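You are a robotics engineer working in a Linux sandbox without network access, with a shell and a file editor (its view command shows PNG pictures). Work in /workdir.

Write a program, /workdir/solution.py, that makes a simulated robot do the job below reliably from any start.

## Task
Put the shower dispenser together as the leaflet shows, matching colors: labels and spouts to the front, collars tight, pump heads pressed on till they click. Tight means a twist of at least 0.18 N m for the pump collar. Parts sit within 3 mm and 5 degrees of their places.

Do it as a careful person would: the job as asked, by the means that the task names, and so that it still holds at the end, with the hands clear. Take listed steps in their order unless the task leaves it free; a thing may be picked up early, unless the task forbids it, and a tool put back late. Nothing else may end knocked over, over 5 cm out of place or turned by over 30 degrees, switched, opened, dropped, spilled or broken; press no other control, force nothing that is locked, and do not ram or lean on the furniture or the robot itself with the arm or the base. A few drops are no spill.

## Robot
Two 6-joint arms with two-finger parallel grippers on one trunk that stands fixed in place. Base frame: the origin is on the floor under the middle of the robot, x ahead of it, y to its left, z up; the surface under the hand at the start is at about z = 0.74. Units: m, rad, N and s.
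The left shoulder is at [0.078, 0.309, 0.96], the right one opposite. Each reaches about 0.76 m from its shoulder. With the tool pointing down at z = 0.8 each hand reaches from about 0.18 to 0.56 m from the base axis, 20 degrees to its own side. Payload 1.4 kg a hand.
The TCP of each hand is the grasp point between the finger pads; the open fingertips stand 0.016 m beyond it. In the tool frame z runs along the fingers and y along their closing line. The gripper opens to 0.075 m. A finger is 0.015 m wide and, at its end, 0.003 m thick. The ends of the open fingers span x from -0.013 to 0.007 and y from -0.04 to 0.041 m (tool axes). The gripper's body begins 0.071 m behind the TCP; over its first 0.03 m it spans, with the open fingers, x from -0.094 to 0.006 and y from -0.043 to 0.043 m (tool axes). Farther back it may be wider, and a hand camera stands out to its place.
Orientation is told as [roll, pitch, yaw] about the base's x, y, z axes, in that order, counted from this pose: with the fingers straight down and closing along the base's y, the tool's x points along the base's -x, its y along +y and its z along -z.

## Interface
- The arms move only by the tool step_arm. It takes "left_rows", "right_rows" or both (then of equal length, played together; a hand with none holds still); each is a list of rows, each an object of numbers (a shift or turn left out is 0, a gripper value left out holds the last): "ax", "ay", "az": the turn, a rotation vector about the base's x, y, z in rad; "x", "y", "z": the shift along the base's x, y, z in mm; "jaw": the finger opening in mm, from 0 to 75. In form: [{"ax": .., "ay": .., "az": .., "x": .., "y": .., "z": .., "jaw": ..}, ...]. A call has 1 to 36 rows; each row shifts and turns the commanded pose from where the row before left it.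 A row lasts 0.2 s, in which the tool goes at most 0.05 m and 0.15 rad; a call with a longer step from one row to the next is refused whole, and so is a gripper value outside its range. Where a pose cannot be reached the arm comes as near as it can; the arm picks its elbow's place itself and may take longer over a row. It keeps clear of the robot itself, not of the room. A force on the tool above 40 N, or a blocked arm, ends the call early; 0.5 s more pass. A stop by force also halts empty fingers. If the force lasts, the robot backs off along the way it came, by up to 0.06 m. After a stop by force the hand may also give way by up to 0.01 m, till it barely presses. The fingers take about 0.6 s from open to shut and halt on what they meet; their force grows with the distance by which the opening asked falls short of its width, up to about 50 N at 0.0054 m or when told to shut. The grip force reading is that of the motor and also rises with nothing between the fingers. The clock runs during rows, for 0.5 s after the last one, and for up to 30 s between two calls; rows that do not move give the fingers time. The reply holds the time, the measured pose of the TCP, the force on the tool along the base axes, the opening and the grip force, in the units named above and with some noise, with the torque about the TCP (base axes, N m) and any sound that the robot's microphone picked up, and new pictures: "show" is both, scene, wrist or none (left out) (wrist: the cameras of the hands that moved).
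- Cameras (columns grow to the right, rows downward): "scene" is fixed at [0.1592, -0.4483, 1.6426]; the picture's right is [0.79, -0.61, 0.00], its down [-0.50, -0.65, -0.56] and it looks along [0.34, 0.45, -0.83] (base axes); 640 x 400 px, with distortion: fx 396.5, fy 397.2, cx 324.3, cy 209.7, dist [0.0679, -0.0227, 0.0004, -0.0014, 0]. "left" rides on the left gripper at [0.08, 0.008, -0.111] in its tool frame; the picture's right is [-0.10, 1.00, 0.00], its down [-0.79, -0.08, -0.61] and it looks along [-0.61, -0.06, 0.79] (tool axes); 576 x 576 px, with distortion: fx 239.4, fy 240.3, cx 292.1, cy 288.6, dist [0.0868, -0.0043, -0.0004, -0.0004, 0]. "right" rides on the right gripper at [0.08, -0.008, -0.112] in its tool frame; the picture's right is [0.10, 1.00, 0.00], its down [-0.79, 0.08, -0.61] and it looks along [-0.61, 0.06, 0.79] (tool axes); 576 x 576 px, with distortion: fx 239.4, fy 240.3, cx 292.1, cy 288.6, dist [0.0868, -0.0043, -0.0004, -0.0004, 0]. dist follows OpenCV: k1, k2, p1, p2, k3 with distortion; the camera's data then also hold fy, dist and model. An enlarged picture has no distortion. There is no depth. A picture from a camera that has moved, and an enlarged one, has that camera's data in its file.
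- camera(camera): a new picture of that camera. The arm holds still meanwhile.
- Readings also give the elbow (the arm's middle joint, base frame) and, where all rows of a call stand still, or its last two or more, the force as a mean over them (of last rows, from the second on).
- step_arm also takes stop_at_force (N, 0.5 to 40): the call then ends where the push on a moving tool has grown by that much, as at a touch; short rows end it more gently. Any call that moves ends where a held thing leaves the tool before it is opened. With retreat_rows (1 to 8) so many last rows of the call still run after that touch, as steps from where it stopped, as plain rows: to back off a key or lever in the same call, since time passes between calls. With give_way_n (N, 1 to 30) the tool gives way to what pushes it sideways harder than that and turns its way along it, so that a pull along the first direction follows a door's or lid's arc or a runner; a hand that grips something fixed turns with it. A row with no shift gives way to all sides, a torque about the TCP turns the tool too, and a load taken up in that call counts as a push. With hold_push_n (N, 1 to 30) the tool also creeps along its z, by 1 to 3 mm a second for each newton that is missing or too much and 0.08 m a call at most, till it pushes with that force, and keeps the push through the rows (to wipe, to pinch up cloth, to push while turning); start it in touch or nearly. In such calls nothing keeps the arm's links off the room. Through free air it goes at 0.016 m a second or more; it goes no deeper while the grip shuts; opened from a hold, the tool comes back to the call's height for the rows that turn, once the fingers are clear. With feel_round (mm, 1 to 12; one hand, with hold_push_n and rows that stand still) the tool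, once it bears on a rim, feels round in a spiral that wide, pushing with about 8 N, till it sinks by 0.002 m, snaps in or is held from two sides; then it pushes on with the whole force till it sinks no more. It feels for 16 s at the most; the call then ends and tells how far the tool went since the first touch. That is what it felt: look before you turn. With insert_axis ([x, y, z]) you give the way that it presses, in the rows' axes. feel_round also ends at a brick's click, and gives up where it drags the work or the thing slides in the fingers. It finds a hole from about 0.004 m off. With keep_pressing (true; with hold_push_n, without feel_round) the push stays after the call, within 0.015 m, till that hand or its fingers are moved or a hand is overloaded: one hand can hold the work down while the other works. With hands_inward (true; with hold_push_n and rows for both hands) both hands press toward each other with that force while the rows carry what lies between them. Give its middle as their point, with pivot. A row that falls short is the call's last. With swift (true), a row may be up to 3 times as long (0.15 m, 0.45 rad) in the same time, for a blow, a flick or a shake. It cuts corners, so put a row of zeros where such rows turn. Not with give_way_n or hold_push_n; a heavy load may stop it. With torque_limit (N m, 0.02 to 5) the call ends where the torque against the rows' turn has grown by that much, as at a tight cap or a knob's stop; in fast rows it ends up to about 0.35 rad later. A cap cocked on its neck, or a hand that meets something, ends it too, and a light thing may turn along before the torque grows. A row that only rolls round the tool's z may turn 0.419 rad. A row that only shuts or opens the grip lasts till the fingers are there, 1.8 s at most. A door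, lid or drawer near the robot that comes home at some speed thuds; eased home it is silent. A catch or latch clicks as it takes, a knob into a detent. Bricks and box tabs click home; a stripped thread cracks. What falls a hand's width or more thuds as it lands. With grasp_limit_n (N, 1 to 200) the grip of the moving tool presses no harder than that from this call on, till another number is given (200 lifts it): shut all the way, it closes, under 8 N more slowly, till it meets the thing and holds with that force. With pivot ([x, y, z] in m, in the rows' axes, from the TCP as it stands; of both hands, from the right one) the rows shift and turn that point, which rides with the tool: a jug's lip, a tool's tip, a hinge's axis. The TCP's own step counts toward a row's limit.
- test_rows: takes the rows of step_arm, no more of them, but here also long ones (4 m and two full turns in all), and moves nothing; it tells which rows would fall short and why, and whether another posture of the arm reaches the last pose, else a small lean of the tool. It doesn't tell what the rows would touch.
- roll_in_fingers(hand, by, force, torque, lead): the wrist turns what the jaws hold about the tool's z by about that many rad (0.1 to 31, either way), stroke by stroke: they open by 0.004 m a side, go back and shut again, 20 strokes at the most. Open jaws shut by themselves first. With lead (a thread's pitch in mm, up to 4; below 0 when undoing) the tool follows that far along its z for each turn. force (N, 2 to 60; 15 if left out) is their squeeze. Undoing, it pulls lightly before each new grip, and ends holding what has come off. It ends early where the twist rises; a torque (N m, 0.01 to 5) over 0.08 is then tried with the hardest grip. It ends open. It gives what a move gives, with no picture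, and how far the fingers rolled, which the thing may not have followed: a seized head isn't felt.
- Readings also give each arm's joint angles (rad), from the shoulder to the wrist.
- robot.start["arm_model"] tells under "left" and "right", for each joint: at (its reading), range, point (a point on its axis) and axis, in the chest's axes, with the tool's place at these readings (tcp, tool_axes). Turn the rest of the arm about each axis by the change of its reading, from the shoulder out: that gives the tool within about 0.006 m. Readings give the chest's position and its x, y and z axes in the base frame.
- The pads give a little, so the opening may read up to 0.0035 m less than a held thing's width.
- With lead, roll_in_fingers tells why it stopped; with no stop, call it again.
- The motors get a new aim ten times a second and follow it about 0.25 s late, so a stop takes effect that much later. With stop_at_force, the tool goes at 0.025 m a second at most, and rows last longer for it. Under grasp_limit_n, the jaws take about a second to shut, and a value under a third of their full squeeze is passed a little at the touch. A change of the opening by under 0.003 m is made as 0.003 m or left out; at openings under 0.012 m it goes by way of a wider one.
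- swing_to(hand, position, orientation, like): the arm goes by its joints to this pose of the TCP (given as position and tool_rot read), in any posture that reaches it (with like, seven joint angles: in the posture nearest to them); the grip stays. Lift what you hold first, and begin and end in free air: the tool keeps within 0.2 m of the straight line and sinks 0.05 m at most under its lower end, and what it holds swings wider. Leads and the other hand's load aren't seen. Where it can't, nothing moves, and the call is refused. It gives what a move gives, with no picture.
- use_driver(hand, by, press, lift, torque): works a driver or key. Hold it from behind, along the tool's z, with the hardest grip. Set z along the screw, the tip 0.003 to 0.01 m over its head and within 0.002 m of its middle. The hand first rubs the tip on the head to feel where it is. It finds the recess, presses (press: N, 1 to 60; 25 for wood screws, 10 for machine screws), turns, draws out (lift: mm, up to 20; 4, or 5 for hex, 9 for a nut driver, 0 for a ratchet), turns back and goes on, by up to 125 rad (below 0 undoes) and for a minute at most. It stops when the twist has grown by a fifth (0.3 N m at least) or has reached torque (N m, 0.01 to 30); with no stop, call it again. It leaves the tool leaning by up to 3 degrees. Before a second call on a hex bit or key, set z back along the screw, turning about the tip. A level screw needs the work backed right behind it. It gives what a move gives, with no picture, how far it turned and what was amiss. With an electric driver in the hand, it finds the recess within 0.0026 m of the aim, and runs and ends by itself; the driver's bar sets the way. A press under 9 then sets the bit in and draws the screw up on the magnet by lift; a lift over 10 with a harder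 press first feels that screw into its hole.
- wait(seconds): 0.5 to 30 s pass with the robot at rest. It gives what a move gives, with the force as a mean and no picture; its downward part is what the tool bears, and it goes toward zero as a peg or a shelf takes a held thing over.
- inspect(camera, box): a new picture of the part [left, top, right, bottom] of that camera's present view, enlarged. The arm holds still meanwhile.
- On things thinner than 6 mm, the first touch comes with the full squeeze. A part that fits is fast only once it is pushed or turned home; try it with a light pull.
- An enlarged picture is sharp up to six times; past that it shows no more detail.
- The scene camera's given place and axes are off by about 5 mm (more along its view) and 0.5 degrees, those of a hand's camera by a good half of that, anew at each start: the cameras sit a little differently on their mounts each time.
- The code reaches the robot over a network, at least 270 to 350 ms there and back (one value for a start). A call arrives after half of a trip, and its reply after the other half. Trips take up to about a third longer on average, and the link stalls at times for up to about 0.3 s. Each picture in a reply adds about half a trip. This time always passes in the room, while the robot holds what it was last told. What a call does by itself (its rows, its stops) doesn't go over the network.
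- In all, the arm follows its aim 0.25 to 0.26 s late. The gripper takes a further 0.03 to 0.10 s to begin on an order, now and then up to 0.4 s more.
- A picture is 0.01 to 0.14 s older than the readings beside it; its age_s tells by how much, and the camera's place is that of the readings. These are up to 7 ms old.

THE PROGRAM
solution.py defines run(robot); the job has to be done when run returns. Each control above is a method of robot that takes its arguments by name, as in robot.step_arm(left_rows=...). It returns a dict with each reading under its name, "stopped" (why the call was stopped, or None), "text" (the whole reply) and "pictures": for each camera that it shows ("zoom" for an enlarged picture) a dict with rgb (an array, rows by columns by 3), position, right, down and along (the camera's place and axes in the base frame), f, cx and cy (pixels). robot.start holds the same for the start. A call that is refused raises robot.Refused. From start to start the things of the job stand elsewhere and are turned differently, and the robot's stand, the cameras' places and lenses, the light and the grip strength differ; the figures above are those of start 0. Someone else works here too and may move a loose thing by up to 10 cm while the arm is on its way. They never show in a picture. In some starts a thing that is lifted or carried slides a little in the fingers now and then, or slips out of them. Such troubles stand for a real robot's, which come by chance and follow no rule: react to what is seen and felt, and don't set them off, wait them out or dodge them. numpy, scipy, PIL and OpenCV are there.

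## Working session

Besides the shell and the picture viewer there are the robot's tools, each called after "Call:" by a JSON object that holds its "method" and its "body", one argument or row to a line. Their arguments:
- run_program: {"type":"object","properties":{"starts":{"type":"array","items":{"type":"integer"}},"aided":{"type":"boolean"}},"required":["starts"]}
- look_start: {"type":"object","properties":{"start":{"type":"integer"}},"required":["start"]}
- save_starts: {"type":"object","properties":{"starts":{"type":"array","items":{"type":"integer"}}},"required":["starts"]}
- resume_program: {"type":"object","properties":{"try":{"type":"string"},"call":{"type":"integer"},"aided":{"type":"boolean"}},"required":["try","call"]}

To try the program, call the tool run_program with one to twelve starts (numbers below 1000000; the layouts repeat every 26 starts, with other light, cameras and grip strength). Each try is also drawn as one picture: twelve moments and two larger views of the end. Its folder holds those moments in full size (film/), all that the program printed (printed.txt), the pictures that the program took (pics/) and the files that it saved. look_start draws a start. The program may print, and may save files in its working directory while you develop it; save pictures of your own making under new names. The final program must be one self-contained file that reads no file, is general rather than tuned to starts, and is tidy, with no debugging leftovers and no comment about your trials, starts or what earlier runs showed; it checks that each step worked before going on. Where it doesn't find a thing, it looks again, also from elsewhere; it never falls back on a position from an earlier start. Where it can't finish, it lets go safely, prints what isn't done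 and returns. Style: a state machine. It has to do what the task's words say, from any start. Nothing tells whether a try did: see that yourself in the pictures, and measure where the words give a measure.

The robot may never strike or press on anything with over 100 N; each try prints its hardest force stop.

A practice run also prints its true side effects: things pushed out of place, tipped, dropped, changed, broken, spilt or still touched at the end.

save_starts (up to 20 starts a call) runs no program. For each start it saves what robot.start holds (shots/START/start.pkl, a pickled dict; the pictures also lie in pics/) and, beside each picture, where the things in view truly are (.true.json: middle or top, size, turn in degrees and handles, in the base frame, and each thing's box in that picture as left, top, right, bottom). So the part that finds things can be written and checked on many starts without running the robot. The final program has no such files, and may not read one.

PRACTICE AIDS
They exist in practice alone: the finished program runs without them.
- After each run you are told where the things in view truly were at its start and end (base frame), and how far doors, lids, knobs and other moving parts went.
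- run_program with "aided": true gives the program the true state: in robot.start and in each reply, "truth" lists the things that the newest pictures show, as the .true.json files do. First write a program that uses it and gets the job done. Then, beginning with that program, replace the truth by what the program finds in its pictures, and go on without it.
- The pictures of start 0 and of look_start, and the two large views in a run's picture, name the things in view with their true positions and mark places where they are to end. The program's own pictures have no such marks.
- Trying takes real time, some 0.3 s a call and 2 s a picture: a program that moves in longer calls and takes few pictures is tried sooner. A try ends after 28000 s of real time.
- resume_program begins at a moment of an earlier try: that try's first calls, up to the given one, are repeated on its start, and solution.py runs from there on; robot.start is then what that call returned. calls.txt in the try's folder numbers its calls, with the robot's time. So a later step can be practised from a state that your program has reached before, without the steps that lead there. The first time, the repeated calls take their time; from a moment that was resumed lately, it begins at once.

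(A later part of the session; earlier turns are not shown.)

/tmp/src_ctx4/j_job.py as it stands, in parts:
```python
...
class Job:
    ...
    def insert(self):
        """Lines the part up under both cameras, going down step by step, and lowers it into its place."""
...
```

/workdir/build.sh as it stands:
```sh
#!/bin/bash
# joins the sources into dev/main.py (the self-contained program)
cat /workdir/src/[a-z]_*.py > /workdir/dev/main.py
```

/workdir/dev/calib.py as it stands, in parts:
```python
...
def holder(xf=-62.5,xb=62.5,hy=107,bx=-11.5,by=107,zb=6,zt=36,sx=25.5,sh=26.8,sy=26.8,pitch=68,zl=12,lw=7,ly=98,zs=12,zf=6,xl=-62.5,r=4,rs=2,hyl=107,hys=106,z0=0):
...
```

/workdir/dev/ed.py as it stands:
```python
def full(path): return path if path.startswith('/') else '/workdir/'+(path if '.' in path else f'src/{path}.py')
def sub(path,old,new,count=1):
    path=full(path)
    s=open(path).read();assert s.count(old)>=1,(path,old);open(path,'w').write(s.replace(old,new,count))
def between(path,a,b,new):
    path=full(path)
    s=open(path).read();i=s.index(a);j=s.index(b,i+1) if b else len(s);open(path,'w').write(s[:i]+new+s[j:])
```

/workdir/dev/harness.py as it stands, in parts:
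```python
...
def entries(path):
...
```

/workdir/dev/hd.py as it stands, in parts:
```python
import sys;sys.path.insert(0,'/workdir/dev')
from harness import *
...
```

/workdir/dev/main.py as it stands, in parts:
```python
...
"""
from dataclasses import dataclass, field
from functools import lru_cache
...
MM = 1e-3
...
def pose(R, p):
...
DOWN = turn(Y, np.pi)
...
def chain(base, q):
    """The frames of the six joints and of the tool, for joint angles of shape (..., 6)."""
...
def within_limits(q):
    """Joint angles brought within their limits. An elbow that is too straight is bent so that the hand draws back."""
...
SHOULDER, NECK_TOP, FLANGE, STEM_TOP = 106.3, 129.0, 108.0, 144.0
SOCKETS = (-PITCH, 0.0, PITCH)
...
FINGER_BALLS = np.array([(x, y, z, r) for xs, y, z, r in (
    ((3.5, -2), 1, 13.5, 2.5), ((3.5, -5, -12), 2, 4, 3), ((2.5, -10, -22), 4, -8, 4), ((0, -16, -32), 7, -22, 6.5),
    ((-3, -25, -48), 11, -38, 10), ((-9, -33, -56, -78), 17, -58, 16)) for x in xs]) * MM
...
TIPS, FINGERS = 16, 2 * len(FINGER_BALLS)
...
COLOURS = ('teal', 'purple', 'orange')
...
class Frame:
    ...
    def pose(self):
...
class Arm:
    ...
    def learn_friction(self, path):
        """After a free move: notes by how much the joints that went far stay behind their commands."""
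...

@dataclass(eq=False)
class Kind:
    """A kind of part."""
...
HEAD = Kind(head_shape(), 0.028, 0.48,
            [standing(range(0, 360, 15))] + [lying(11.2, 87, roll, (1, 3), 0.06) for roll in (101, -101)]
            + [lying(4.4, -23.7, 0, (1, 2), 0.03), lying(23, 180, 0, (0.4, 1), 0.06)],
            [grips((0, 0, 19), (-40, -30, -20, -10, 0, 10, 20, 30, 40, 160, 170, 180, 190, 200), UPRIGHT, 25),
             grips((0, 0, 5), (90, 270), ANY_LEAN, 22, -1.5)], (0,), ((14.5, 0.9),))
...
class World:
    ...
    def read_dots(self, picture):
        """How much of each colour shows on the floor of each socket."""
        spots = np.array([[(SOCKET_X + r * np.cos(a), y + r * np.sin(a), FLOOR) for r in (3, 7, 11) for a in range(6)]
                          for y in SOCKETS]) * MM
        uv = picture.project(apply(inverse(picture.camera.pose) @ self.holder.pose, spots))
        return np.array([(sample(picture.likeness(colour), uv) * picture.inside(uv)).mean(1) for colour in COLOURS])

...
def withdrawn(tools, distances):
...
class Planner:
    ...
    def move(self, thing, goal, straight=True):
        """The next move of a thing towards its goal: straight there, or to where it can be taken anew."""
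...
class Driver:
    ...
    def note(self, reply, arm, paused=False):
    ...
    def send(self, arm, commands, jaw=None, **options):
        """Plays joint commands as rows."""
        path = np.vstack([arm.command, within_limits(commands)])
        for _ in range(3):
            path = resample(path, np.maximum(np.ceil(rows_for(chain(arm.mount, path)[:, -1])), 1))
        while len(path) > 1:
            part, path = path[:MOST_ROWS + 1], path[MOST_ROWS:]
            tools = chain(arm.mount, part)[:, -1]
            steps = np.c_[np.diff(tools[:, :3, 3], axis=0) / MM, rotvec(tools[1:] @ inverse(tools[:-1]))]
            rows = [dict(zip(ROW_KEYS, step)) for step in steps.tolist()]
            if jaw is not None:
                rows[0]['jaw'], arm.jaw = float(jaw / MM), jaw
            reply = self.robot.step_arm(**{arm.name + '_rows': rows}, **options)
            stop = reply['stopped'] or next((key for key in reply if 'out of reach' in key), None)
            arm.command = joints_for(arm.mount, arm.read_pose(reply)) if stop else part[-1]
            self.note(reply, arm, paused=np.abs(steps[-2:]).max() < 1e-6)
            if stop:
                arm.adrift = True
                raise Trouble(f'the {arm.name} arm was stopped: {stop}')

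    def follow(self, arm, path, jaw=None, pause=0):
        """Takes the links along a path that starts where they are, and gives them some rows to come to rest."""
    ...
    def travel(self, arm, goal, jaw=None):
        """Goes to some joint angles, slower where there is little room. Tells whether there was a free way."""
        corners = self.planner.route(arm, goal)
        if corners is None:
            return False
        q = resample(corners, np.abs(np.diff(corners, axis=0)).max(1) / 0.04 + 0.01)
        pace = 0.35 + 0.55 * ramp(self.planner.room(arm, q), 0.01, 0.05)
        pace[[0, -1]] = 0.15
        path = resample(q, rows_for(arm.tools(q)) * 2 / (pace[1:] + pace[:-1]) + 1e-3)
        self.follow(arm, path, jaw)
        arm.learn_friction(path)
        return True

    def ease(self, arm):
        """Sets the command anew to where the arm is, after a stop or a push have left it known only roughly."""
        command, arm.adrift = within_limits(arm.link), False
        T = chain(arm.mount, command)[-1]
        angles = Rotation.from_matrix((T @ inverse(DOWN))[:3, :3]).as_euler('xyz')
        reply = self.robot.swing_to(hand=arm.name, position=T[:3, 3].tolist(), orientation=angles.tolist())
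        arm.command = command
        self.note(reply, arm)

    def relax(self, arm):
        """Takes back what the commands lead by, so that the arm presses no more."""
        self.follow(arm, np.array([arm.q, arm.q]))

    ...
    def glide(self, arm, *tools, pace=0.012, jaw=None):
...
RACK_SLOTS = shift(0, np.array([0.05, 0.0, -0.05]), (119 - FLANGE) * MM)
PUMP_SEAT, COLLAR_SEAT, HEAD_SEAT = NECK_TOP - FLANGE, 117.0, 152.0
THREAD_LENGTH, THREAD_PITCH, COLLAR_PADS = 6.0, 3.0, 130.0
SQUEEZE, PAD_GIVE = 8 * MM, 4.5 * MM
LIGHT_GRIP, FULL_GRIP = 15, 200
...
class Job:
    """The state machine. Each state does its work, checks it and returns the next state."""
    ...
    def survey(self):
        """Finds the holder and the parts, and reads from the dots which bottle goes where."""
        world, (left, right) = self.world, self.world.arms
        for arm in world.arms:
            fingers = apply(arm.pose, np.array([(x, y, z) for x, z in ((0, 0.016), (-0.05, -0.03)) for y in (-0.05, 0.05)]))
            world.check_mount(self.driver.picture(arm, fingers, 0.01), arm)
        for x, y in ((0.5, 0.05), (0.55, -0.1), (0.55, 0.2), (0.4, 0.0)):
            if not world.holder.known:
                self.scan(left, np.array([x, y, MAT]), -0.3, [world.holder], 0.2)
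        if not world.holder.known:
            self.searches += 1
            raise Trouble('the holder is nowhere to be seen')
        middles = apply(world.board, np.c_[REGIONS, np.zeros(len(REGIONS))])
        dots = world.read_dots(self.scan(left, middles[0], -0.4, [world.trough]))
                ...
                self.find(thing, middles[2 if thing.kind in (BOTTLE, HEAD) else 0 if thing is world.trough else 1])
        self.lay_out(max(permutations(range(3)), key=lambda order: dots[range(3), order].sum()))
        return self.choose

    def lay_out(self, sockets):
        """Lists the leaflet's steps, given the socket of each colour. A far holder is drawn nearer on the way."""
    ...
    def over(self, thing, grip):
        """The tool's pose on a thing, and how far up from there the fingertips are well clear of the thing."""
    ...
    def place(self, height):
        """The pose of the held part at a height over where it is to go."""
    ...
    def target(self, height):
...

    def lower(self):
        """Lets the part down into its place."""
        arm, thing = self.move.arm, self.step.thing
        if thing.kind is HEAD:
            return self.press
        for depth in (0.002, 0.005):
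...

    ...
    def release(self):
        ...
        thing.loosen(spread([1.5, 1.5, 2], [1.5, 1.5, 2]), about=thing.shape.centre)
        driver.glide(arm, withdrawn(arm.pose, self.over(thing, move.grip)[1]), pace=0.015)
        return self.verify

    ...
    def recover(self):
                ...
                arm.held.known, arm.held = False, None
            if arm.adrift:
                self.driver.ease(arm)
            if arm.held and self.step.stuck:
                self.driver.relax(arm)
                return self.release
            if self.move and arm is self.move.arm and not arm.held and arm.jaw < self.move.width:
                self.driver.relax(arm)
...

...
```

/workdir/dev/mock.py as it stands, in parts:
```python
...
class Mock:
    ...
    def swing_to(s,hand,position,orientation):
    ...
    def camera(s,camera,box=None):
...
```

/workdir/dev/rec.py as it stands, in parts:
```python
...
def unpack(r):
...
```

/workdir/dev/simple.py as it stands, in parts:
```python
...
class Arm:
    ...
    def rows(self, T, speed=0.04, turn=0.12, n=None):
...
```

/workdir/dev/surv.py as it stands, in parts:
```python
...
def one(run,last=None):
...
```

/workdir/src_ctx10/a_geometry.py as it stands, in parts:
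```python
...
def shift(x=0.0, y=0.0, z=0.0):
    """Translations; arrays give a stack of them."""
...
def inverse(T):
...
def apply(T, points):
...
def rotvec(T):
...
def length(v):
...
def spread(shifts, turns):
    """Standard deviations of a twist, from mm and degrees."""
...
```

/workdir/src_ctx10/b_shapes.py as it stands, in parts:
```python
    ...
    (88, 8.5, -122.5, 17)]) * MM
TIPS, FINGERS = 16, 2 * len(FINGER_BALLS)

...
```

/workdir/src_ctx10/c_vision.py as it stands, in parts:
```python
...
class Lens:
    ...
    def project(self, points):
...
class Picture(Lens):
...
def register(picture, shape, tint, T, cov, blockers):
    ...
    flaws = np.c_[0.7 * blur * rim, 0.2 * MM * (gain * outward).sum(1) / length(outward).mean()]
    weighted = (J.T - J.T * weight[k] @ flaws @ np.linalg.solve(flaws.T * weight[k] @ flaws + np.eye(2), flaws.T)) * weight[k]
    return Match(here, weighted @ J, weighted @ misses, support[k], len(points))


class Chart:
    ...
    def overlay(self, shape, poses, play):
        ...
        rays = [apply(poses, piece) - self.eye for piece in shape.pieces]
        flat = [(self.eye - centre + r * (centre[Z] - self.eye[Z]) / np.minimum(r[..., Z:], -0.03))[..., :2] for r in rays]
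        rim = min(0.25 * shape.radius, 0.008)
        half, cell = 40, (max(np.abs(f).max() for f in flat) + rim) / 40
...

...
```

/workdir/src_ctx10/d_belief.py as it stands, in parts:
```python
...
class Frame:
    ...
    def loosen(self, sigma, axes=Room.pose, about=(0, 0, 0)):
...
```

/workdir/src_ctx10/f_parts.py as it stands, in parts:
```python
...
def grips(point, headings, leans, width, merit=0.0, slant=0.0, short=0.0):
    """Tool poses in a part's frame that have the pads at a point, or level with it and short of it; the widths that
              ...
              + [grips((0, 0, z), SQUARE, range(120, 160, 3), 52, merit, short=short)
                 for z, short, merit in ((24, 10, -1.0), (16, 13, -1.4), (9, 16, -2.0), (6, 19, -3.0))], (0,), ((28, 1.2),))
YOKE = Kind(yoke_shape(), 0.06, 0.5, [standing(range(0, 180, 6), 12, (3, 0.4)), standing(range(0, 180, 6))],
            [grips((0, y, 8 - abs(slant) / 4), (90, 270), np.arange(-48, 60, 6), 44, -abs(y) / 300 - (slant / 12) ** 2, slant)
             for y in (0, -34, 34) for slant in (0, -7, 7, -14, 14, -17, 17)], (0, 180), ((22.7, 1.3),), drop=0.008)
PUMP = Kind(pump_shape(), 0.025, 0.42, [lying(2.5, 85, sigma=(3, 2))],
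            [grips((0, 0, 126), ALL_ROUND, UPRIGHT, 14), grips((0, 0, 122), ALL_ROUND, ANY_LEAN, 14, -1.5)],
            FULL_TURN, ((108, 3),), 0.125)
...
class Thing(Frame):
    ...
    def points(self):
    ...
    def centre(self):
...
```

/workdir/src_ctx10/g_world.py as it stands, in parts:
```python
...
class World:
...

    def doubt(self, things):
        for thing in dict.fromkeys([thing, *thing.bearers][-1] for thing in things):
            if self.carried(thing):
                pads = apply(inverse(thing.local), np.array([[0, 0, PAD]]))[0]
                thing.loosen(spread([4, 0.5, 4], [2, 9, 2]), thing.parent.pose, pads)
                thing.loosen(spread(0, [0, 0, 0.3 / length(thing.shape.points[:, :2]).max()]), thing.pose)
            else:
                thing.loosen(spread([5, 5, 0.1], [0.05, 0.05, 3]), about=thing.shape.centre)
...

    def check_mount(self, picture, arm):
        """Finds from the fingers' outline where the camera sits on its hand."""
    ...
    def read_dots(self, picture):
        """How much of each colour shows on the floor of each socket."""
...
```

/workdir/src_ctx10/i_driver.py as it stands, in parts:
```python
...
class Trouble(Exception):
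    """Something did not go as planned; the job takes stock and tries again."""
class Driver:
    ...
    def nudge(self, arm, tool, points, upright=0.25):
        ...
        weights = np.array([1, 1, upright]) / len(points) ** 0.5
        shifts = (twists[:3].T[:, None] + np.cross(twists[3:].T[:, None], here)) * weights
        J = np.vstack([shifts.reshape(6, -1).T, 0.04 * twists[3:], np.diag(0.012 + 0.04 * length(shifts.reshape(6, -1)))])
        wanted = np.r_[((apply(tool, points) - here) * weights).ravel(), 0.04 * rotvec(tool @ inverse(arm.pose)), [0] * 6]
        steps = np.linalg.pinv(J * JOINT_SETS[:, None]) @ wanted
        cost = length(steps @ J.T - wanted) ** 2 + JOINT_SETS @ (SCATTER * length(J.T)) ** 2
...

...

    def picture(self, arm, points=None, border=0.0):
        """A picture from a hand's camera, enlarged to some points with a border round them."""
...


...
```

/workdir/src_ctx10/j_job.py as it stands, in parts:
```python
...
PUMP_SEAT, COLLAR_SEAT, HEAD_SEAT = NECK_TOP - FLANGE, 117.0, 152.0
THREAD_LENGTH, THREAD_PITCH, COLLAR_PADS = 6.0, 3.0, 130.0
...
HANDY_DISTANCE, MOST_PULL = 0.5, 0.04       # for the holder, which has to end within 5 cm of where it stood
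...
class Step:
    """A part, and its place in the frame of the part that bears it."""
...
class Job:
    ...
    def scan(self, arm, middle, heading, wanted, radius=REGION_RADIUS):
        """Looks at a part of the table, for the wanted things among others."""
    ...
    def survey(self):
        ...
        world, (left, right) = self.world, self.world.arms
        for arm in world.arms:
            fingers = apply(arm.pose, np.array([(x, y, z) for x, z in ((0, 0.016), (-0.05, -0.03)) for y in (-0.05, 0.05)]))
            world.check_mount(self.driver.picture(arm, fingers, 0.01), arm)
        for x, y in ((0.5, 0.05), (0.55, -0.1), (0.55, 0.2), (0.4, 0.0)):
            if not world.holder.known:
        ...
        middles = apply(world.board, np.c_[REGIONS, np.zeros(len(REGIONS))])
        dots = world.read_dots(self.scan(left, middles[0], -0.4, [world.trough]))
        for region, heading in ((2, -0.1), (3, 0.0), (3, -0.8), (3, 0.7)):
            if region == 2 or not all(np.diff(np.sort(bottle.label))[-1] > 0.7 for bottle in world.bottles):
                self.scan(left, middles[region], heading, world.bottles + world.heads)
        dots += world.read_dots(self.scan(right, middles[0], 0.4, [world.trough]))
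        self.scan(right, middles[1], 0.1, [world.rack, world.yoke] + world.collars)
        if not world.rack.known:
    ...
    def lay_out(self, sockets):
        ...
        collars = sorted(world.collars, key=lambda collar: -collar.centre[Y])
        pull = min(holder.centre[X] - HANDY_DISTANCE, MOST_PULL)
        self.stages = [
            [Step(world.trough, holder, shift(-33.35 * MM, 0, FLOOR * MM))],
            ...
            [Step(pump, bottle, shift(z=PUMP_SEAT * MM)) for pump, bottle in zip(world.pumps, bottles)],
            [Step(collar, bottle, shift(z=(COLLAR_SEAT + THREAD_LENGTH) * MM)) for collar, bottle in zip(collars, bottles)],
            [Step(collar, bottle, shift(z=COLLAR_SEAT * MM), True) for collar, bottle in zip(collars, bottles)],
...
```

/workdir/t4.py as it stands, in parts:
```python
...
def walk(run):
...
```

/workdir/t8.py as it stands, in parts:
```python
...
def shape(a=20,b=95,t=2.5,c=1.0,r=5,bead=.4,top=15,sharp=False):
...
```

```bash
cd /workdir; cat > /tmp/e.py <<'E'
import sys;sys.path.insert(0,'/workdir/dev')
from ed import *
# line lengths
sub('c_vision',"""    weighted = (J.T - J.T * weight[k] @ flaws @ np.linalg.solve(flaws.T * weight[k] @ flaws + np.eye(2), flaws.T)) * weight[k]
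""","""    w = weight[k]
    weighted = (J.T - J.T * w @ flaws @ np.linalg.solve(flaws.T * w @ flaws + np.eye(2), flaws.T)) * w
""")
sub('c_vision',"""        flat = [(self.eye - centre + r * (centre[Z] - self.eye[Z]) / np.minimum(r[..., Z:], -0.03))[..., :2] for r in rays]
""","""        eye = self.eye - centre
        flat = [(eye - ray * eye[Z] / np.minimum(ray[..., Z:], -0.03))[..., :2] for ray in rays]
""")
sub('f_parts',"""((24, 10, -1.0), (16, 13, -1.4), (9, 16, -2.0), (6, 19, -3.0))], (0,), ((28, 1.2),))""",
"""((24, 10, -1.0), (16, 13, -1.4), (9, 16, -2.0), (6, 19, -3.0))],
              (0,), ((28, 1.2),))""")
sub('f_parts',"""            [grips((0, y, 8 - abs(slant) / 4), (90, 270), np.arange(-48, 60, 6), 44, -abs(y) / 300 - (slant / 12) ** 2, slant)
             for y in (0, -34, 34) for slant in (0, -7, 7, -14, 14, -17, 17)], (0, 180), ((22.7, 1.3),), drop=0.008)""",
"""            [grips((0, y, 8 - abs(slant) / 4), (90, 270), np.arange(-48, 60, 6), 44,
                   -abs(y) / 300 - (slant / 12) ** 2, slant)
             for y in (0, -34, 34) for slant in (0, -7, 7, -14, 14, -17, 17)],
            (0, 180), ((22.7, 1.3),), drop=0.008)""")
sub('i_driver',"""        shifts = (twists[:3].T[:, None] + np.cross(twists[3:].T[:, None], here)) * weights
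        J = np.vstack([shifts.reshape(6, -1).T, 0.04 * twists[3:], np.diag(0.012 + 0.04 * length(shifts.reshape(6, -1)))])
        wanted = np.r_[((apply(tool, points) - here) * weights).ravel(), 0.04 * rotvec(tool @ inverse(arm.pose)), [0] * 6]
""","""        shifts = ((twists[:3].T[:, None] + np.cross(twists[3:].T[:, None], here)) * weights).reshape(6, -1)
        J = np.vstack([shifts.T, 0.04 * twists[3:], np.diag(0.012 + 0.04 * length(shifts))])
        misses = (apply(tool, points) - here) * weights
        wanted = np.r_[misses.ravel(), 0.04 * rotvec(tool @ inverse(arm.pose)), np.zeros(6)]
""")
sub('j_job',"""        for arm in world.arms:
            fingers = apply(arm.pose, np.array([(x, y, z) for x, z in ((0, 0.016), (-0.05, -0.03)) for y in (-0.05, 0.05)]))
            world.check_mount(self.driver.picture(arm, fingers, 0.01), arm)
""","""        fingers = np.array([(x, y, z) for x, z in ((0, 0.016), (-0.05, -0.03)) for y in (-0.05, 0.05)])
        for arm in world.arms:
            world.check_mount(self.driver.picture(arm, apply(arm.pose, fingers), 0.01), arm)
""")
sub('j_job',"""        pull = min(holder.centre[X] - HANDY_DISTANCE, MOST_PULL)
""","""        pull, loose = min(holder.centre[X] - HANDY_DISTANCE, MOST_PULL), shift(z=(COLLAR_SEAT + THREAD_LENGTH) * MM)
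""")
sub('j_job',"""[Step(collar, bottle, shift(z=(COLLAR_SEAT + THREAD_LENGTH) * MM)) for""","""[Step(collar, bottle, loose) for""")
sub('g_world',"""                thing.loosen(spread(0, [0, 0, 0.3 / length(thing.shape.points[:, :2]).max()]), thing.pose)
""","""                spin = 5.2 * MM / length(thing.shape.points[:, :2]).max()
                thing.loosen(spread(0, [0, 0, spin / DEG]), thing.pose)
""")
sub('g_world',"""    def doubt(self, things):
""","""    def doubt(self, things):
        \"\"\"Allows for things having slid in the fingers or over the table, and for larger errors of the arms.\"\"\"
""")
# dots
sub('j_job',"""        dots = world.read_dots(self.scan(left, middles[0], -0.4, [world.trough]))
""","""        pictures = [self.scan(left, middles[0], -0.4, [world.trough])]
""")
sub('j_job',"""        dots += world.read_dots(self.scan(right, middles[0], 0.4, [world.trough]))
""","""        pictures.append(self.scan(right, middles[0], 0.4, [world.trough]))
        dots = sum((world.read_dots(picture) for picture in pictures if picture), np.zeros((3, 3)))
        if not dots.any():
            raise Trouble('the dots in the holder are not to be seen')
""")
open('/dev/null')
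E
grep -n "read_dots" src/j_job.py; sed -i '/^# dots/,$d' /tmp/e.py; python3 /tmp/e.py; awk 'length>120{print FILENAME": "FNR": "length}' src/*.py
```

```text
215:        dots = world.read_dots(self.scan(left, middles[0], -0.4, [world.trough]))
219:        dots += world.read_dots(self.scan(right, middles[0], 0.4, [world.trough]))
```

```bash
cd /workdir; cat dev/surv.py; cat dev/mock.py | head -70
```

```text
"""replays the survey pictures of recorded runs with the present code, searching everything in every picture"""
import sys,glob;sys.path.insert(0,'/workdir/dev')
from resrch import *
def first_truth(run):
    tr={}
    for n,name,kw,r,_ in entries(f'/workdir/runs/{run}/rec.pkl'):
        if n>22: break
        for t in r.get('truth',[]): tr[t['name'],tuple(t['centre'])]=t
    return list(tr.values())
def cands(tr,t):
    key=KEYS.get(t.name) or KEYS.get(t.name.split()[0]);return [x for x in tr if key and key in x['name']]
def one(run,last=None):
    tr=first_truth(run)
    if not tr: return
    cks=[e[0] for e in entries(f'/workdir/runs/{run}/ck.pkl')]
    end=min(cks[1] if len(cks)>1 else 22,last or 22)
    job=None;rows=[]
    for n,name,kw,r,_ in entries(f'/workdir/runs/{run}/rec.pkl'):
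        if n>end: break
        if n==0:
            class R: start=rec.unpack(r)
            job=Job(R);w=job.world;continue
        if name in('step_arm','swing_to'):
            arm=w.arms[int('right_rows' in kw or kw.get('hand')=='right')];arm.command=joints_for(arm.mount,arm.read_pose(r));job.driver.note(r,arm);continue
        if not r.get('pictures'): continue
        arm=w.arms[int(kw['camera']=='right')];p=Picture(list(rec.unpack(r)['pictures'].values())[0],arm.camera);arm.take_view(p.read)
        if n<=2: w.check_mount(p,arm);continue
        ray=p.camera.pose[:3,:3]@np.r_[(p.size/2-p.c)/p.f,1];mid=p.camera.pose[:3,3]+ray*(MAT+.02-p.camera.pose[2,3])/ray[2];mid[2]=MAT
        if not w.holder.known: w.search(p,w.holder,mid,.23);continue
        w.watch([p],[t for t in w.known() if length(t.centre-mid)<.27])
        yield n,w,p,mid,tr
if __name__=='__main__':
    flt=sys.argv[1].split(',')
    for d in sys.argv[2:]:
        run=os.path.basename(d.rstrip('/'));out=[]
        for n,w,p,mid,tr in one(run):
            for t in w.things:
                if t.known and not any(f in t.name for f in flt) or t.kind is PUMP: continue
                if not any(f in t.name for f in flt):
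                    if (t.kind is BOTTLE or t.kind is HEAD)==(mid[1]>w.board[1,3]+.1) and t is not w.trough: w.search(p,t,mid,.18)
                    continue
                saved=w.belief.save();was=t.known;t.known=False;t0=time.process_time();sup=[]
                ad0=World.adopt;mg0=World.match_guess
                def mg(*a): m=mg0(w,*a);sup[-1].append(m.support);return m
                def ad(*a): sup.append([0]);return ad0(w,*a)
                w.match_guess,w.adopt=mg,ad
                ok=w.search(p,t,mid,.18);del w.match_guess,w.adopt
                c=cands(tr,t);near=min([length((np.array(x['centre'])-mid)[:2]) for x in c] or [9])
                err=min([length((np.array(x['centre'])-t.centre)[:2]) for x in c] or [9])
                s='/'.join('%.2f'%max(x) for x in sup)
                out.append('%d:%s%s%s'%(n,t.name[0]+t.name.split()[-1][0]+' ',s,(' OK' if err<.035 else ' FALSE(%.0f)'%(err*1e3)) if ok else ' MISS' if near<.17 else ''))
                if was or (ok and err>.035): w.belief.restore(saved);t.known=was
        print(run,' | '.join(out),flush=True)
"""offline stand-in for the robot: kinematic arms with friction, truth-fed vision"""
import sys;sys.path.insert(0,'/workdir/dev')
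from harness import *
import copy
ST=pickle.load(open('/workdir/shots/0/start.pkl','rb'))
class Mock:
    Refused=RuntimeError
    def __init__(s,seed,board=None,lie=None):
        s.r=r=np.random.default_rng(seed);s.t=0.;s.n=0;s.hits={};s.pics=0
        bx,by=board or [(.548,-.02),(.498,-.02),(.448,.13),(.498,.03),(.498,.08),(.448,-.02),(.398,.03),(.398,.13),(.448,.08),(.548,.03)][seed%10]
        B=shift(bx,by,MAT);s.B=B;U=r.uniform;P={}
        P['holder']=B@shift(.045);P['rack']=B@shift(.11,-.26);P['yoke']=B@shift(-.095,-.255,.012)
        for k in range(3):
            P[f'pump {k+1}']=P['rack']@shift(0,.05-.05*k,.011);P[f'collar {k+1}']=B@shift(.005+U(-.02,.02),-.19-.065*k+U(-.012,.012))
        s.shape={t.name:t.shape for t in World(ST).things};s.kind={t.name:t.kind for t in World(ST).things}
        def put(n,f,gap=.008):
            for _ in range(500):
                T=f();pts=apply(T,s.shape[n].points)
                if all(s.shape[m].distance(apply(inverse(Q),pts)).min()>gap and s.shape[n].distance(apply(inverse(T)@Q,s.shape[m].points)).min()>gap for m,Q in P.items()): break
            P[n]=T
        put('trough',lambda:B@shift(U(-.135,-.06),U(-.04,.06))@turn(Z,r.normal(0,.35)))
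        for c,y in zip(COLOURS,(.316,.17,.245)): put(c+' head',lambda:B@shift(U(-.125,-.07),y+U(-.04,.02))@turn(Z,U(0,7)))
        lie=r.random()<.4 if lie is None else lie;lc=COLOURS[r.integers(3)]
        for c in COLOURS:
            if lie and c==lc: put(c+' bottle',lambda:shift(min(bx+U(.16,.21),.715),by+U(.27,.34),TABLE+.026)@turn(Z,U(-.3,.7))@turn(Y,np.pi/2)@turn(Z,r.integers(4)*np.pi/2))
            else: put(c+' bottle',lambda:B@shift(U(-.04,.135),U(.16,.33))@turn(Z,U(0,7)),.02)
        s.P=P;s.on={'pump 1':'rack','pump 2':'rack','pump 3':'rack'};s.A={}
        w=World(ST)
        for a in w.arms:
            s.A[a.name]=dict(mount=a.mount,base=a.mount@motion(r.normal(0,1,6)*spread(4,.3)),off=r.normal(0,1,6)*np.array([.6,.6,.6,2.2,2,2.2])*DEG,q=a.link.copy(),cmd=chain(a.mount,a.link)[-1],jaw=.075,width=.075,held=None,eye=a.eye,cam=a.eye@motion(r.normal(0,1,6)*spread(2,.2)),side=a.side)
        s.start=dict(ST);s.last={};s.turns={}
    def tool(s,h): a=s.A[h];return chain(a['base'],a['q']+a['off'])[-1]
    def reply(s,stopped=None):
        d=dict(stopped=stopped,text='',time_s=s.t,pictures={})
        for h,a in s.A.items():
            T=chain(a['mount'],a['q'])[-1];d[h+'_position']=T[:3,3];d[h+'_tool_rot']=Rotation.from_matrix((T@inverse(DOWN))[:3,:3]).as_euler('xyz');d[h+'_gripper_width']=a['width'];d[h+'_torque']=[0,0,.5];d[h+'_grasp_force']=0;d[h+'_contact_force']=[0,0,0]
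        s.last=d;return d
    def hit(s,k,v):
        if v<-.001: s.hits[k]=min(s.hits.get(k,(0,0)),(round(v*1e3),s.n))
    def step_arm(s,**kw):
        s.n+=1;h='left' if 'left_rows' in kw else 'right';a=s.A[h];rows=kw[h+'_rows'];assert 1<=len(rows)<=36
        s.t+=.2*len(rows)+.85
        if kw.get('hold_push_n'):
            if kw['hold_push_n']<14: return s.reply()
            n=a['held'][0];b=[c for c in s.on if 'bottle' in c];b=min(b,key=lambda b:length((s.P[b]-s.P[n])[:2,3]));T=s.P[b]@shift(z=HEAD_SEAT*MM)@inverse(a['held'][1]);a['q']=joints_for(a['base'],T)-a['off'];s.P[n]=T@a['held'][1];return dict(s.reply(),heard='snap')
        for row in rows:
            v=np.array([row.get(k,0) for k in 'xyz'])*MM;w=np.array([row.get(k,0) for k in('ax','ay','az')]);assert length(v)<=.05 and length(w)<=.15,(v,w)
            a['cmd']=pose(Rotation.from_rotvec(w).as_matrix()@a['cmd'][:3,:3],a['cmd'][:3,3]+v);c=joints_for(a['mount'],a['cmd'])
            k=s.r.uniform(.8,1.2,6);a['q']=np.clip(a['q'],c-k*np.array([.3,.75,.45,.7,.55,.5])*DEG,c+k*np.array([.3,.8,.8,.5,.5,.4])*DEG)
            T=s.tool(h)
            if a['held'] and a['held'][0]=='holder':
                Q=T@a['held'][1];Q=shift(*Q[:2,3],MAT)@turn(Z,np.arctan2(Q[Y,X],Q[X,X]));D=Q@inverse(s.P['holder'])
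                for n in ['holder']+[n for n in s.on if s.on[n]=='holder']: s.P[n]=D@s.P[n]
            elif a['held']: s.P[a['held'][0]]=T@a['held'][1]
            if 'jaw' in row: s.set_jaw(h,row['jaw']*MM)
            b=hand_balls(a['width'],a['side']);pts=apply(T,b[:,:3]);s.hit((h,'table'),(pts[:,Z]-b[:,3]-TABLE).min())
            for n,Q in s.P.items():
                if a['held'] and a['held'][0]==n: continue
                d=(s.shape[n].distance(apply(inverse(Q),pts))-b[:,3])
                if not (a['width']==.031 and not a['held']): s.hit((h,n),(d[FINGERS:] if n in('trough','holder') else d[TIPS:]).min())
        return s.reply()
    def set_jaw(s,h,jaw):
        a=s.A[h];T=s.tool(h);pad=apply(T,np.array([[0,0,PAD]]))[0];a['jaw']=jaw
        if a['held']:
            if jaw>a['held'][2]: s.drop(a['held'][0]);a['held']=None;a['width']=jaw
            return
        best=None
        for n,Q in s.P.items():
            k=s.kind[n]
            if k.holds:
```

```bash
cd /workdir; cat > dev/dots.py <<'E'
import sys;sys.path.insert(0,'/workdir/dev')
from surv import *
for d in sys.argv[1:]:
    run=os.path.basename(d.rstrip('/'));out=[]
    for n,w,p,mid,tr in one(run):
        if length((mid-w.holder.centre)[:2])<.13:
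            D=w.read_dots(p);s=sorted((D[range(3),o].sum(),o) for o in permutations(range(3)))
            out.append('%d: %s best %.2f next %.2f %s'%(n,s[-1][1],s[-1][0],s[-2][0],D[range(3),s[-1][1]].round(2)))
    print(run,' | '.join(out),flush=True)
E
./build.sh; time python3 dev/dots.py runs/02[0-3]_*
```

```text
020_start52 15: (2, 1, 0) best 1.60 next 0.60 [0.5 0.5 0.6]
020_start58 5: (2, 1, 0) best 2.12 next 0.82 [0.67 0.63 0.82]
020_start60 6: (2, 1, 0) best 1.64 next 0.67 [0.5  0.48 0.67] | 16: (2, 1, 0) best 1.68 next 0.68 [0.5  0.5  0.68]
020_start63 7: (2, 1, 0) best 1.53 next 0.56 [0.49 0.48 0.56] | 16: (2, 1, 0) best 2.22 next 0.86 [0.65 0.71 0.86]
021_start13 6: (2, 1, 0) best 1.55 next 0.59 [0.49 0.47 0.59] | 16: (2, 1, 0) best 1.63 next 0.62 [0.51 0.5  0.62]
021_start14 5: (2, 1, 0) best 2.05 next 0.81 [0.66 0.58 0.81] | 15: (2, 1, 0) best 1.95 next 0.76 [0.56 0.63 0.76]
021_start15 5: (2, 1, 0) best 2.48 next 0.83 [0.83 0.82 0.83] | 15: (2, 1, 0) best 1.55 next 0.57 [0.5  0.49 0.57]
021_start16 6: (2, 1, 0) best 1.46 next 0.57 [0.47 0.42 0.57] | 16: (2, 1, 0) best 2.50 next 0.95 [0.75 0.8  0.95] | 20: (2, 1, 0) best 1.51 next 0.58 [0.47 0.46 0.58] | 21: (2, 1, 0) best 1.51 next 0.55 [0.49 0.47 0.55]
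022_start17 6: (2, 1, 0) best 2.79 next 1.00 [0.95 0.83 1.  ]
022_start18 5: (2, 1, 0) best 2.55 next 0.96 [0.83 0.76 0.96] | 13: (2, 1, 0) best 1.55 next 0.70 [0.43 0.41 0.7 ]
022_start19 6: (2, 1, 0) best 1.65 next 0.62 [0.52 0.51 0.62] | 16: (2, 1, 0) best 1.62 next 0.63 [0.5  0.5  0.63]
022_start20 5: (2, 1, 0) best 2.18 next 0.84 [0.69 0.65 0.84] | 16: (2, 1, 0) best 1.70 next 0.69 [0.51 0.5  0.69]
022_start42 6: (2, 1, 0) best 1.70 next 0.71 [0.5  0.49 0.71] | 16: (2, 1, 0) best 2.49 next 0.94 [0.72 0.83 0.94]
022_start86 16: (2, 1, 0) best 1.72 next 0.66 [0.53 0.52 0.66]
023_start112 16: (2, 1, 0) best 1.64 next 0.64 [0.5  0.5  0.64]
023_start55 5: (2, 1, 0) best 2.18 next 0.86 [0.67 0.65 0.86]
023_start57 9: (2, 1, 0) best 1.72 next 0.72 [0.5  0.5  0.72]
023_start61 6: (2, 1, 0) best 1.64 next 0.66 [0.5  0.47 0.66] | 16: (2, 1, 0) best 1.47 next 0.58 [0.45 0.44 0.58]
023_start64 6: (2, 1, 0) best 1.64 next 0.71 [0.47 0.46 0.71] | 15: (2, 1, 0) best 1.94 next 0.92 [0.47 0.55 0.92]
023_start79 5: (2, 1, 0) best 2.01 next 0.84 [0.59 0.59 0.84] | 15: (2, 1, 0) best 1.81 next 0.82 [0.5  0.5  0.82]
real	0m16.174s
user	0m24.335s
sys	0m0.726s
```

```bash
cd /workdir; cat > /tmp/e.py <<'E'
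import sys;sys.path.insert(0,'/workdir/dev')
from ed import *
# dots
sub('g_world','''        """How much of each colour shows on the floor of each socket."""
''','''        """How much of each colour a picture, if there is one, shows on the floor of each socket."""
        if picture is None:
            return np.zeros((len(COLOURS), len(SOCKETS)))
''')
sub('j_job','''        self.lay_out(max(permutations(range(3)), key=lambda order: dots[range(3), order].sum()))
        return self.choose
''','''        for arm, heading in ((left, 0.0), (right, 0.0), (left, -1.0), (right, 1.0)):
            if not sockets_by(dots):
                dots += world.read_dots(self.scan(arm, world.holder.pose[:3, 3], heading, []))
        if not sockets_by(dots):
            self.searches += 1
            raise Trouble('the dots in the holder cannot be made out')
        self.lay_out(sockets_by(dots))
        return self.choose
''')
sub('j_job','''@dataclass(eq=False)
class Step:''','''def sockets_by(dots):
    """The socket of each colour, if what was seen of the dots leaves no doubt."""
    *_, (second, _), (best, order) = sorted((dots[range(3), order].sum(), order) for order in permutations(range(3)))
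    return order if best > second + 0.4 else None


@dataclass(eq=False)
class Step:''')
# stops for the other arm
sub('i_driver','''        """Plays joint commands as rows."""
''','''        """Plays joint commands as rows. Where a row falls short, it backs off so that both arms are free again."""
''')
sub('i_driver','''            if stop:
                arm.adrift = True
                raise''','''            if stop:
                back_off, arm.adrift = not (arm.adrift or reply['stopped']), True
                if back_off:
                    self.send(arm, part[np.argmin(length(part - arm.command))::-1][:4])
                raise''')
sub('i_driver','''        arm.learn_friction(path)
        return True
''','''        if arm.adrift:
            self.ease(arm)
        else:
            arm.learn_friction(path)
        return True
''')
between('i_driver','''        """Sets the command anew''','''    def relax''','''        """Sets the command anew to where the arm is, after a stop or a push have left it known only roughly. If the
        robot refuses, that is made up for after the next free move."""
        command = within_limits(arm.link)
        T = chain(arm.mount, command)[-1]
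        angles = Rotation.from_matrix((T @ inverse(DOWN))[:3, :3]).as_euler('xyz')
        try:
            reply = self.robot.swing_to(hand=arm.name, position=T[:3, 3].tolist(), orientation=angles.tolist())
        except self.robot.Refused:
            return
        arm.command, arm.adrift = command, False
        self.note(reply, arm)

''')
# a head taken from its side
sub('a_geometry','import dataclass, field','import dataclass, field, replace')
sub('j_job','''PUMP_SEAT, COLLAR_SEAT, HEAD_SEAT = NECK_TOP - FLANGE, 117.0, 152.0
''','''PUMP_SEAT, COLLAR_SEAT, HEAD_SEAT = NECK_TOP - FLANGE, 117.0, 152.0
HEAD_PERCH = 5 * MM                 # how far over its seat a head rests till it is pressed
''')
sub('j_job','''    def lower(self):
        """Lets the part down into its place."""
        arm, thing = self.move.arm, self.step.thing
        if thing.kind is HEAD:
''','''    def under_spout(self):
        """Whether a finger is under the spout of a head, as it is after taking one that lay on its side."""
        return self.step.thing.kind is HEAD and abs(self.move.grip[X, Y]) > 0.9

    def lower(self):
        """Lets the part down into its place. A head that can't be pressed with this grip is only perched on it."""
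        arm, thing = self.move.arm, self.step.thing
        if self.under_spout():
            self.move = replace(self.move, target=self.place(HEAD_PERCH), final=False)
            self.driver.glide(arm, self.target(0.0), pace=0.008)
            return self.release
        if thing.kind is HEAD:
''')
sub('j_job','''        driver.glide(arm, withdrawn(arm.pose, self.over(thing, move.grip)[1]), pace=0.015)
''','''        if self.under_spout():
            driver.glide(arm, arm.pose @ shift(z=-0.026))
        driver.glide(arm, withdrawn(arm.pose, self.over(thing, move.grip)[1]), pace=0.015)
''')
E
python3 /tmp/e.py; ./build.sh; awk 'length>120{print FILENAME": "FNR": "length}' src/*.py; python3 -m pyflakes dev/main.py 2>&1 | head; time python3 dev/mock.py 0 2
```

```text
python3.13: No module named pyflakes
The dispenser is together.
0 [ 0.55 -0.02] placed 14  t=1226 cpu=90 pics=254 trR36 hoR41* boL37* boL54* boL16* boL28* boR30 boL1* boL82* boR37 boL14* boL38 yoR49 puR60 puR48 puR48 coR47 coR41 coR35 orR42 heL1* heL41 heR42 {('left', 'yoke'): (-3, 462), ('right', 'yoke'): (-5, 537), ('right', 'pump 3'): (-13, 537), ('right', 'collar 3'): (-9, 537), ('right', 'orange bottle'): (-5, 538)}  [9, 11, 9]
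The dispenser is together.
1 [ 0.5  -0.02] placed 14  t=1024 cpu=57 pics=219 trR17 hoR30* boL37* boL44 boL45* boR23 boL68 yoR41 puR48 puR41 puR41 coR41 coR35 coR28 orL47 heR42 heL0* heL30 {('right', 'collar 2'): (-1, 445), ('right', 'pump 3'): (-1, 445), ('right', 'pump 2'): (-2, 457)}  [7, 9, 7]
real	2m15.792s
user	2m22.451s
sys	0m5.415s
```

```bash
cd /workdir; python3 - <<'E'
import ast,re,collections
s=open('dev/main.py').read();t=ast.parse(s)
used=collections.Counter();defs=[]
for n in ast.walk(t):
    if isinstance(n,ast.Name) and isinstance(n.ctx,ast.Load): used[n.id]+=1
    if isinstance(n,ast.Attribute) and isinstance(n.ctx,ast.Load): used[n.attr]+=1
    if isinstance(n,(ast.FunctionDef,ast.ClassDef)): defs.append(n.name)
    if isinstance(n,ast.Name) and isinstance(n.ctx,ast.Store): defs.append(n.id)
    if isinstance(n,ast.Attribute) and isinstance(n.ctx,ast.Store): defs.append(n.attr)
    if isinstance(n,ast.alias): defs.append(n.asname or n.name)
print(sorted({d for d in defs if not used[d]}))
for f in ast.walk(t):
    if isinstance(f,ast.FunctionDef):
        loads={n.id for n in ast.walk(f) if isinstance(n,ast.Name) and isinstance(n.ctx,ast.Load)}
        st={n.id for n in ast.walk(f) if isinstance(n,ast.Name) and isinstance(n.ctx,ast.Store)}|{a.arg for a in f.args.args}
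        u=st-loads-{'_','self'}
        if u: print(f.name,u)
top=[n.name for n in t.body if isinstance(n,(ast.FunctionDef,ast.ClassDef))]
print([k for k,v in collections.Counter(top).items() if v>1])
E
grep -n "picture(arm)\|picture(arm,\|\.picture(" src/*.py | head; grep -n "#" dev/main.py | grep -v "# ---" | cut -c1-150
```

```text
['FINGERS', '_', '__post_init__', 'run']
[]
src/j_job.py:114:        return self.world.watch([self.driver.picture(arm, points, border) for arm in arms], things, insist)
src/j_job.py:136:        picture = self.driver.picture(arm, disc(middle + [0, 0, 0.02], radius + 0.04))
src/j_job.py:214:            world.check_mount(self.driver.picture(arm, apply(arm.pose, fingers), 0.01), arm)
453:        # A glossy side goes pale towards its edge; the colour deeper inside then speaks for it.
887:    size: float                     # of the spot that it makes in a picture
888:    support: float                  # the share of its outline that a picture has to show to find it
889:    rests: list                     # the ways in which it may lie, the usual one first
890:    holds: list = field(default_factory=list)       # sets of grips, the best first
891:    yaws: tuple = (0,)              # at which it may be put in its place
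892:    rims: tuple = ((0, 1),)         # on its way down: the heights at which it meets one, and its leeway there, in mm
893:    lift: float = 0.05              # how far it is lifted straight up
894:    drop: float = 0.0               # how far over its place it may be let go
895:    aside: tuple = (0, 0)           # how far it keeps to the back at its last rim and at its first one, in mm
899:        self.needed = max(0.35, 0.82 * self.support)        # to see it where it is expected
953:        self.label = np.zeros(4)        # how much speaks for the label being on each face
954:        self.failed = []                # the moves with it that went wrong
1261:        self.berth = BERTH          # that the arms give each other
1669:HEAD_PERCH = 5 * MM                 # how far over its seat a head rests till it is pressed
1673:HANDY_DISTANCE, MOST_PULL = 0.5, 0.04       # for the holder, which has to end within 5 cm of where it stood
1675:TIGHT = 0.38                        # as it is read: the twist that is asked for, and twice the wrist's friction
1736:        self.origin = None          # where the held part was taken
1737:        self.rims = []              # that the held part has yet to pass
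1738:        self.turns = None           # the grips of a stroke on a collar
1739:        self.misses = self.setbacks = self.troubles = 0     # at this rim, with this grip, and in all
1740:        self.searches = 0           # of the whole table, in vain
1753:    # Looking
1868:    # States: finding out what to do
1961:    # States: taking a part to its place
2188:    # States: screwing a collar down
2270:    # States: trouble, and the end
```

```bash
cd /workdir; cat > /tmp/e.py <<'E'
import sys;sys.path.insert(0,'/workdir/dev')
from ed import *
sub('b_shapes','TIPS, FINGERS = 16, 2 * len(FINGER_BALLS)','TIPS = 16                           # so many of the balls are the fingertips')
sub('dev/mock.py','import copy\n','import copy\nFINGERS=2*len(FINGER_BALLS)\n')
between('i_driver','    def picture(self','        arm.take_view','''    def picture(self, arm, points, border):
        """A picture from a hand's camera, enlarged to some points with a border round them."""
        P = apply(inverse(arm.camera.pose), points)
        uv = np.clip(arm.lens.project(P), 0, arm.lens.size)
        pixels = 4 + border * arm.lens.f[0] / max(np.median(P[:, Z]), 0.05)
        half = np.clip(np.ptp(uv, axis=0).max() / 2 + pixels, 48, arm.lens.size.min() / 2)
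        middle = np.clip((uv.min(0) + uv.max(0)) / 2, half, arm.lens.size - half)
        box = np.r_[middle - half, middle + half].round().astype(int).tolist()
        picture = Picture(self.robot.inspect(camera=arm.name, box=box)['pictures']['zoom'], arm.camera)
''')
E
python3 /tmp/e.py; ./build.sh; grep -n "picture" dev/mock.py | head -5; python3 - <<'E'
# the real picture() and survey against a recorded run: same calls expected at first
import sys;sys.path.insert(0,'/workdir/dev')
from harness import *
import rec
it=entries('/workdir/runs/023_start112/rec.pkl')
class R:
    Refused=RuntimeError
    start=rec.unpack(next(it)[3])
    def __getattr__(s,name):
        def call(**kw):
            n,nm,k,r,_=next(it);assert nm==name,(n,nm,name)
            if name=='inspect': assert k==kw,(n,k,kw)
            s.n=n;return rec.unpack(r)
        return call
r=R();job=Job(r);state=job.survey
t=time.time()
while state and time.time()-t<200:
    try: state=state()
    except Trouble as e: print(r.n,e);state=job.recover
    except AssertionError as e: print('diverged',e);break
print(r.n)
E
```

```text
35:        d=dict(stopped=stopped,text='',time_s=s.t,pictures={})
94:        s.n+=1;s.t+=.5;s.pics+=1;a=s.A[camera];C=chain(a['mount'],a['q'])[-1]@a['eye'];raw=dict(ST['pictures'][camera],position=C[:3,3],right=C[:3,0],down=C[:3,1],along=C[:3,2],true=s.tool(camera)@a['cam'],hand=camera)
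97:        return dict(pictures={'zoom' if box else camera:raw})
Traceback (most recent call last):
  File "<stdin>", line 18, in <module>
  File "/workdir/dev/main.py", line 1874, in survey
    self.scan(left, np.array([x, y, MAT]), -0.3, [world.holder], 0.2)
    ~~~~~~~~~^^^^^^^^^^^^^^^^^^^^^^^^^^^^^^^^^^^^^^^^^^^^^^^^^^^^^^^^
  File "/workdir/dev/main.py", line 1793, in scan
    picture = self.driver.picture(arm, disc(middle + [0, 0, 0.02], radius + 0.04))
TypeError: Driver.picture() missing 1 required positional argument: 'border'
```

```bash
cd /workdir; sed -i 's/def picture(self, arm, points, border):/def picture(self, arm, points, border=0.0):/' src/i_driver.py; ./build.sh; cat > dev/replay_all.py <<'E'
"""the present code against a recorded run: the same calls are expected"""
import sys;sys.path.insert(0,'/workdir/dev')
from harness import *
import rec
it=entries(f'/workdir/runs/{sys.argv[1]}/rec.pkl')
class R:
    class Refused(Exception): pass
    start=rec.unpack(next(it)[3])
    def __getattr__(s,name):
        def call(**kw):
            n,nm,k,r,_=next(it);assert nm==name,(n,nm,name)
            if name=='inspect': assert np.abs(np.array(k['box'])-kw['box']).max()<=3,(n,k,kw)
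            s.n=n;return rec.unpack(r)
        return call
r=R();job=Job(r);state=job.survey
while state:
    try: state=state()
    except Trouble as e: print(r.n,e);state=job.recover
    except AssertionError as e: print('diverged',e);break
print(r.n)
E
time python3 dev/replay_all.py 023_start112
```

```text
145 the label of the purple bottle is on another side
diverged (219, 'step_arm', 'inspect')
218
real	0m53.052s
user	1m4.535s
sys	0m2.074s
```

```bash
cd /workdir; cp dev/main.py solution.py; cp -r src src_v1
```

```text
(no output)
```

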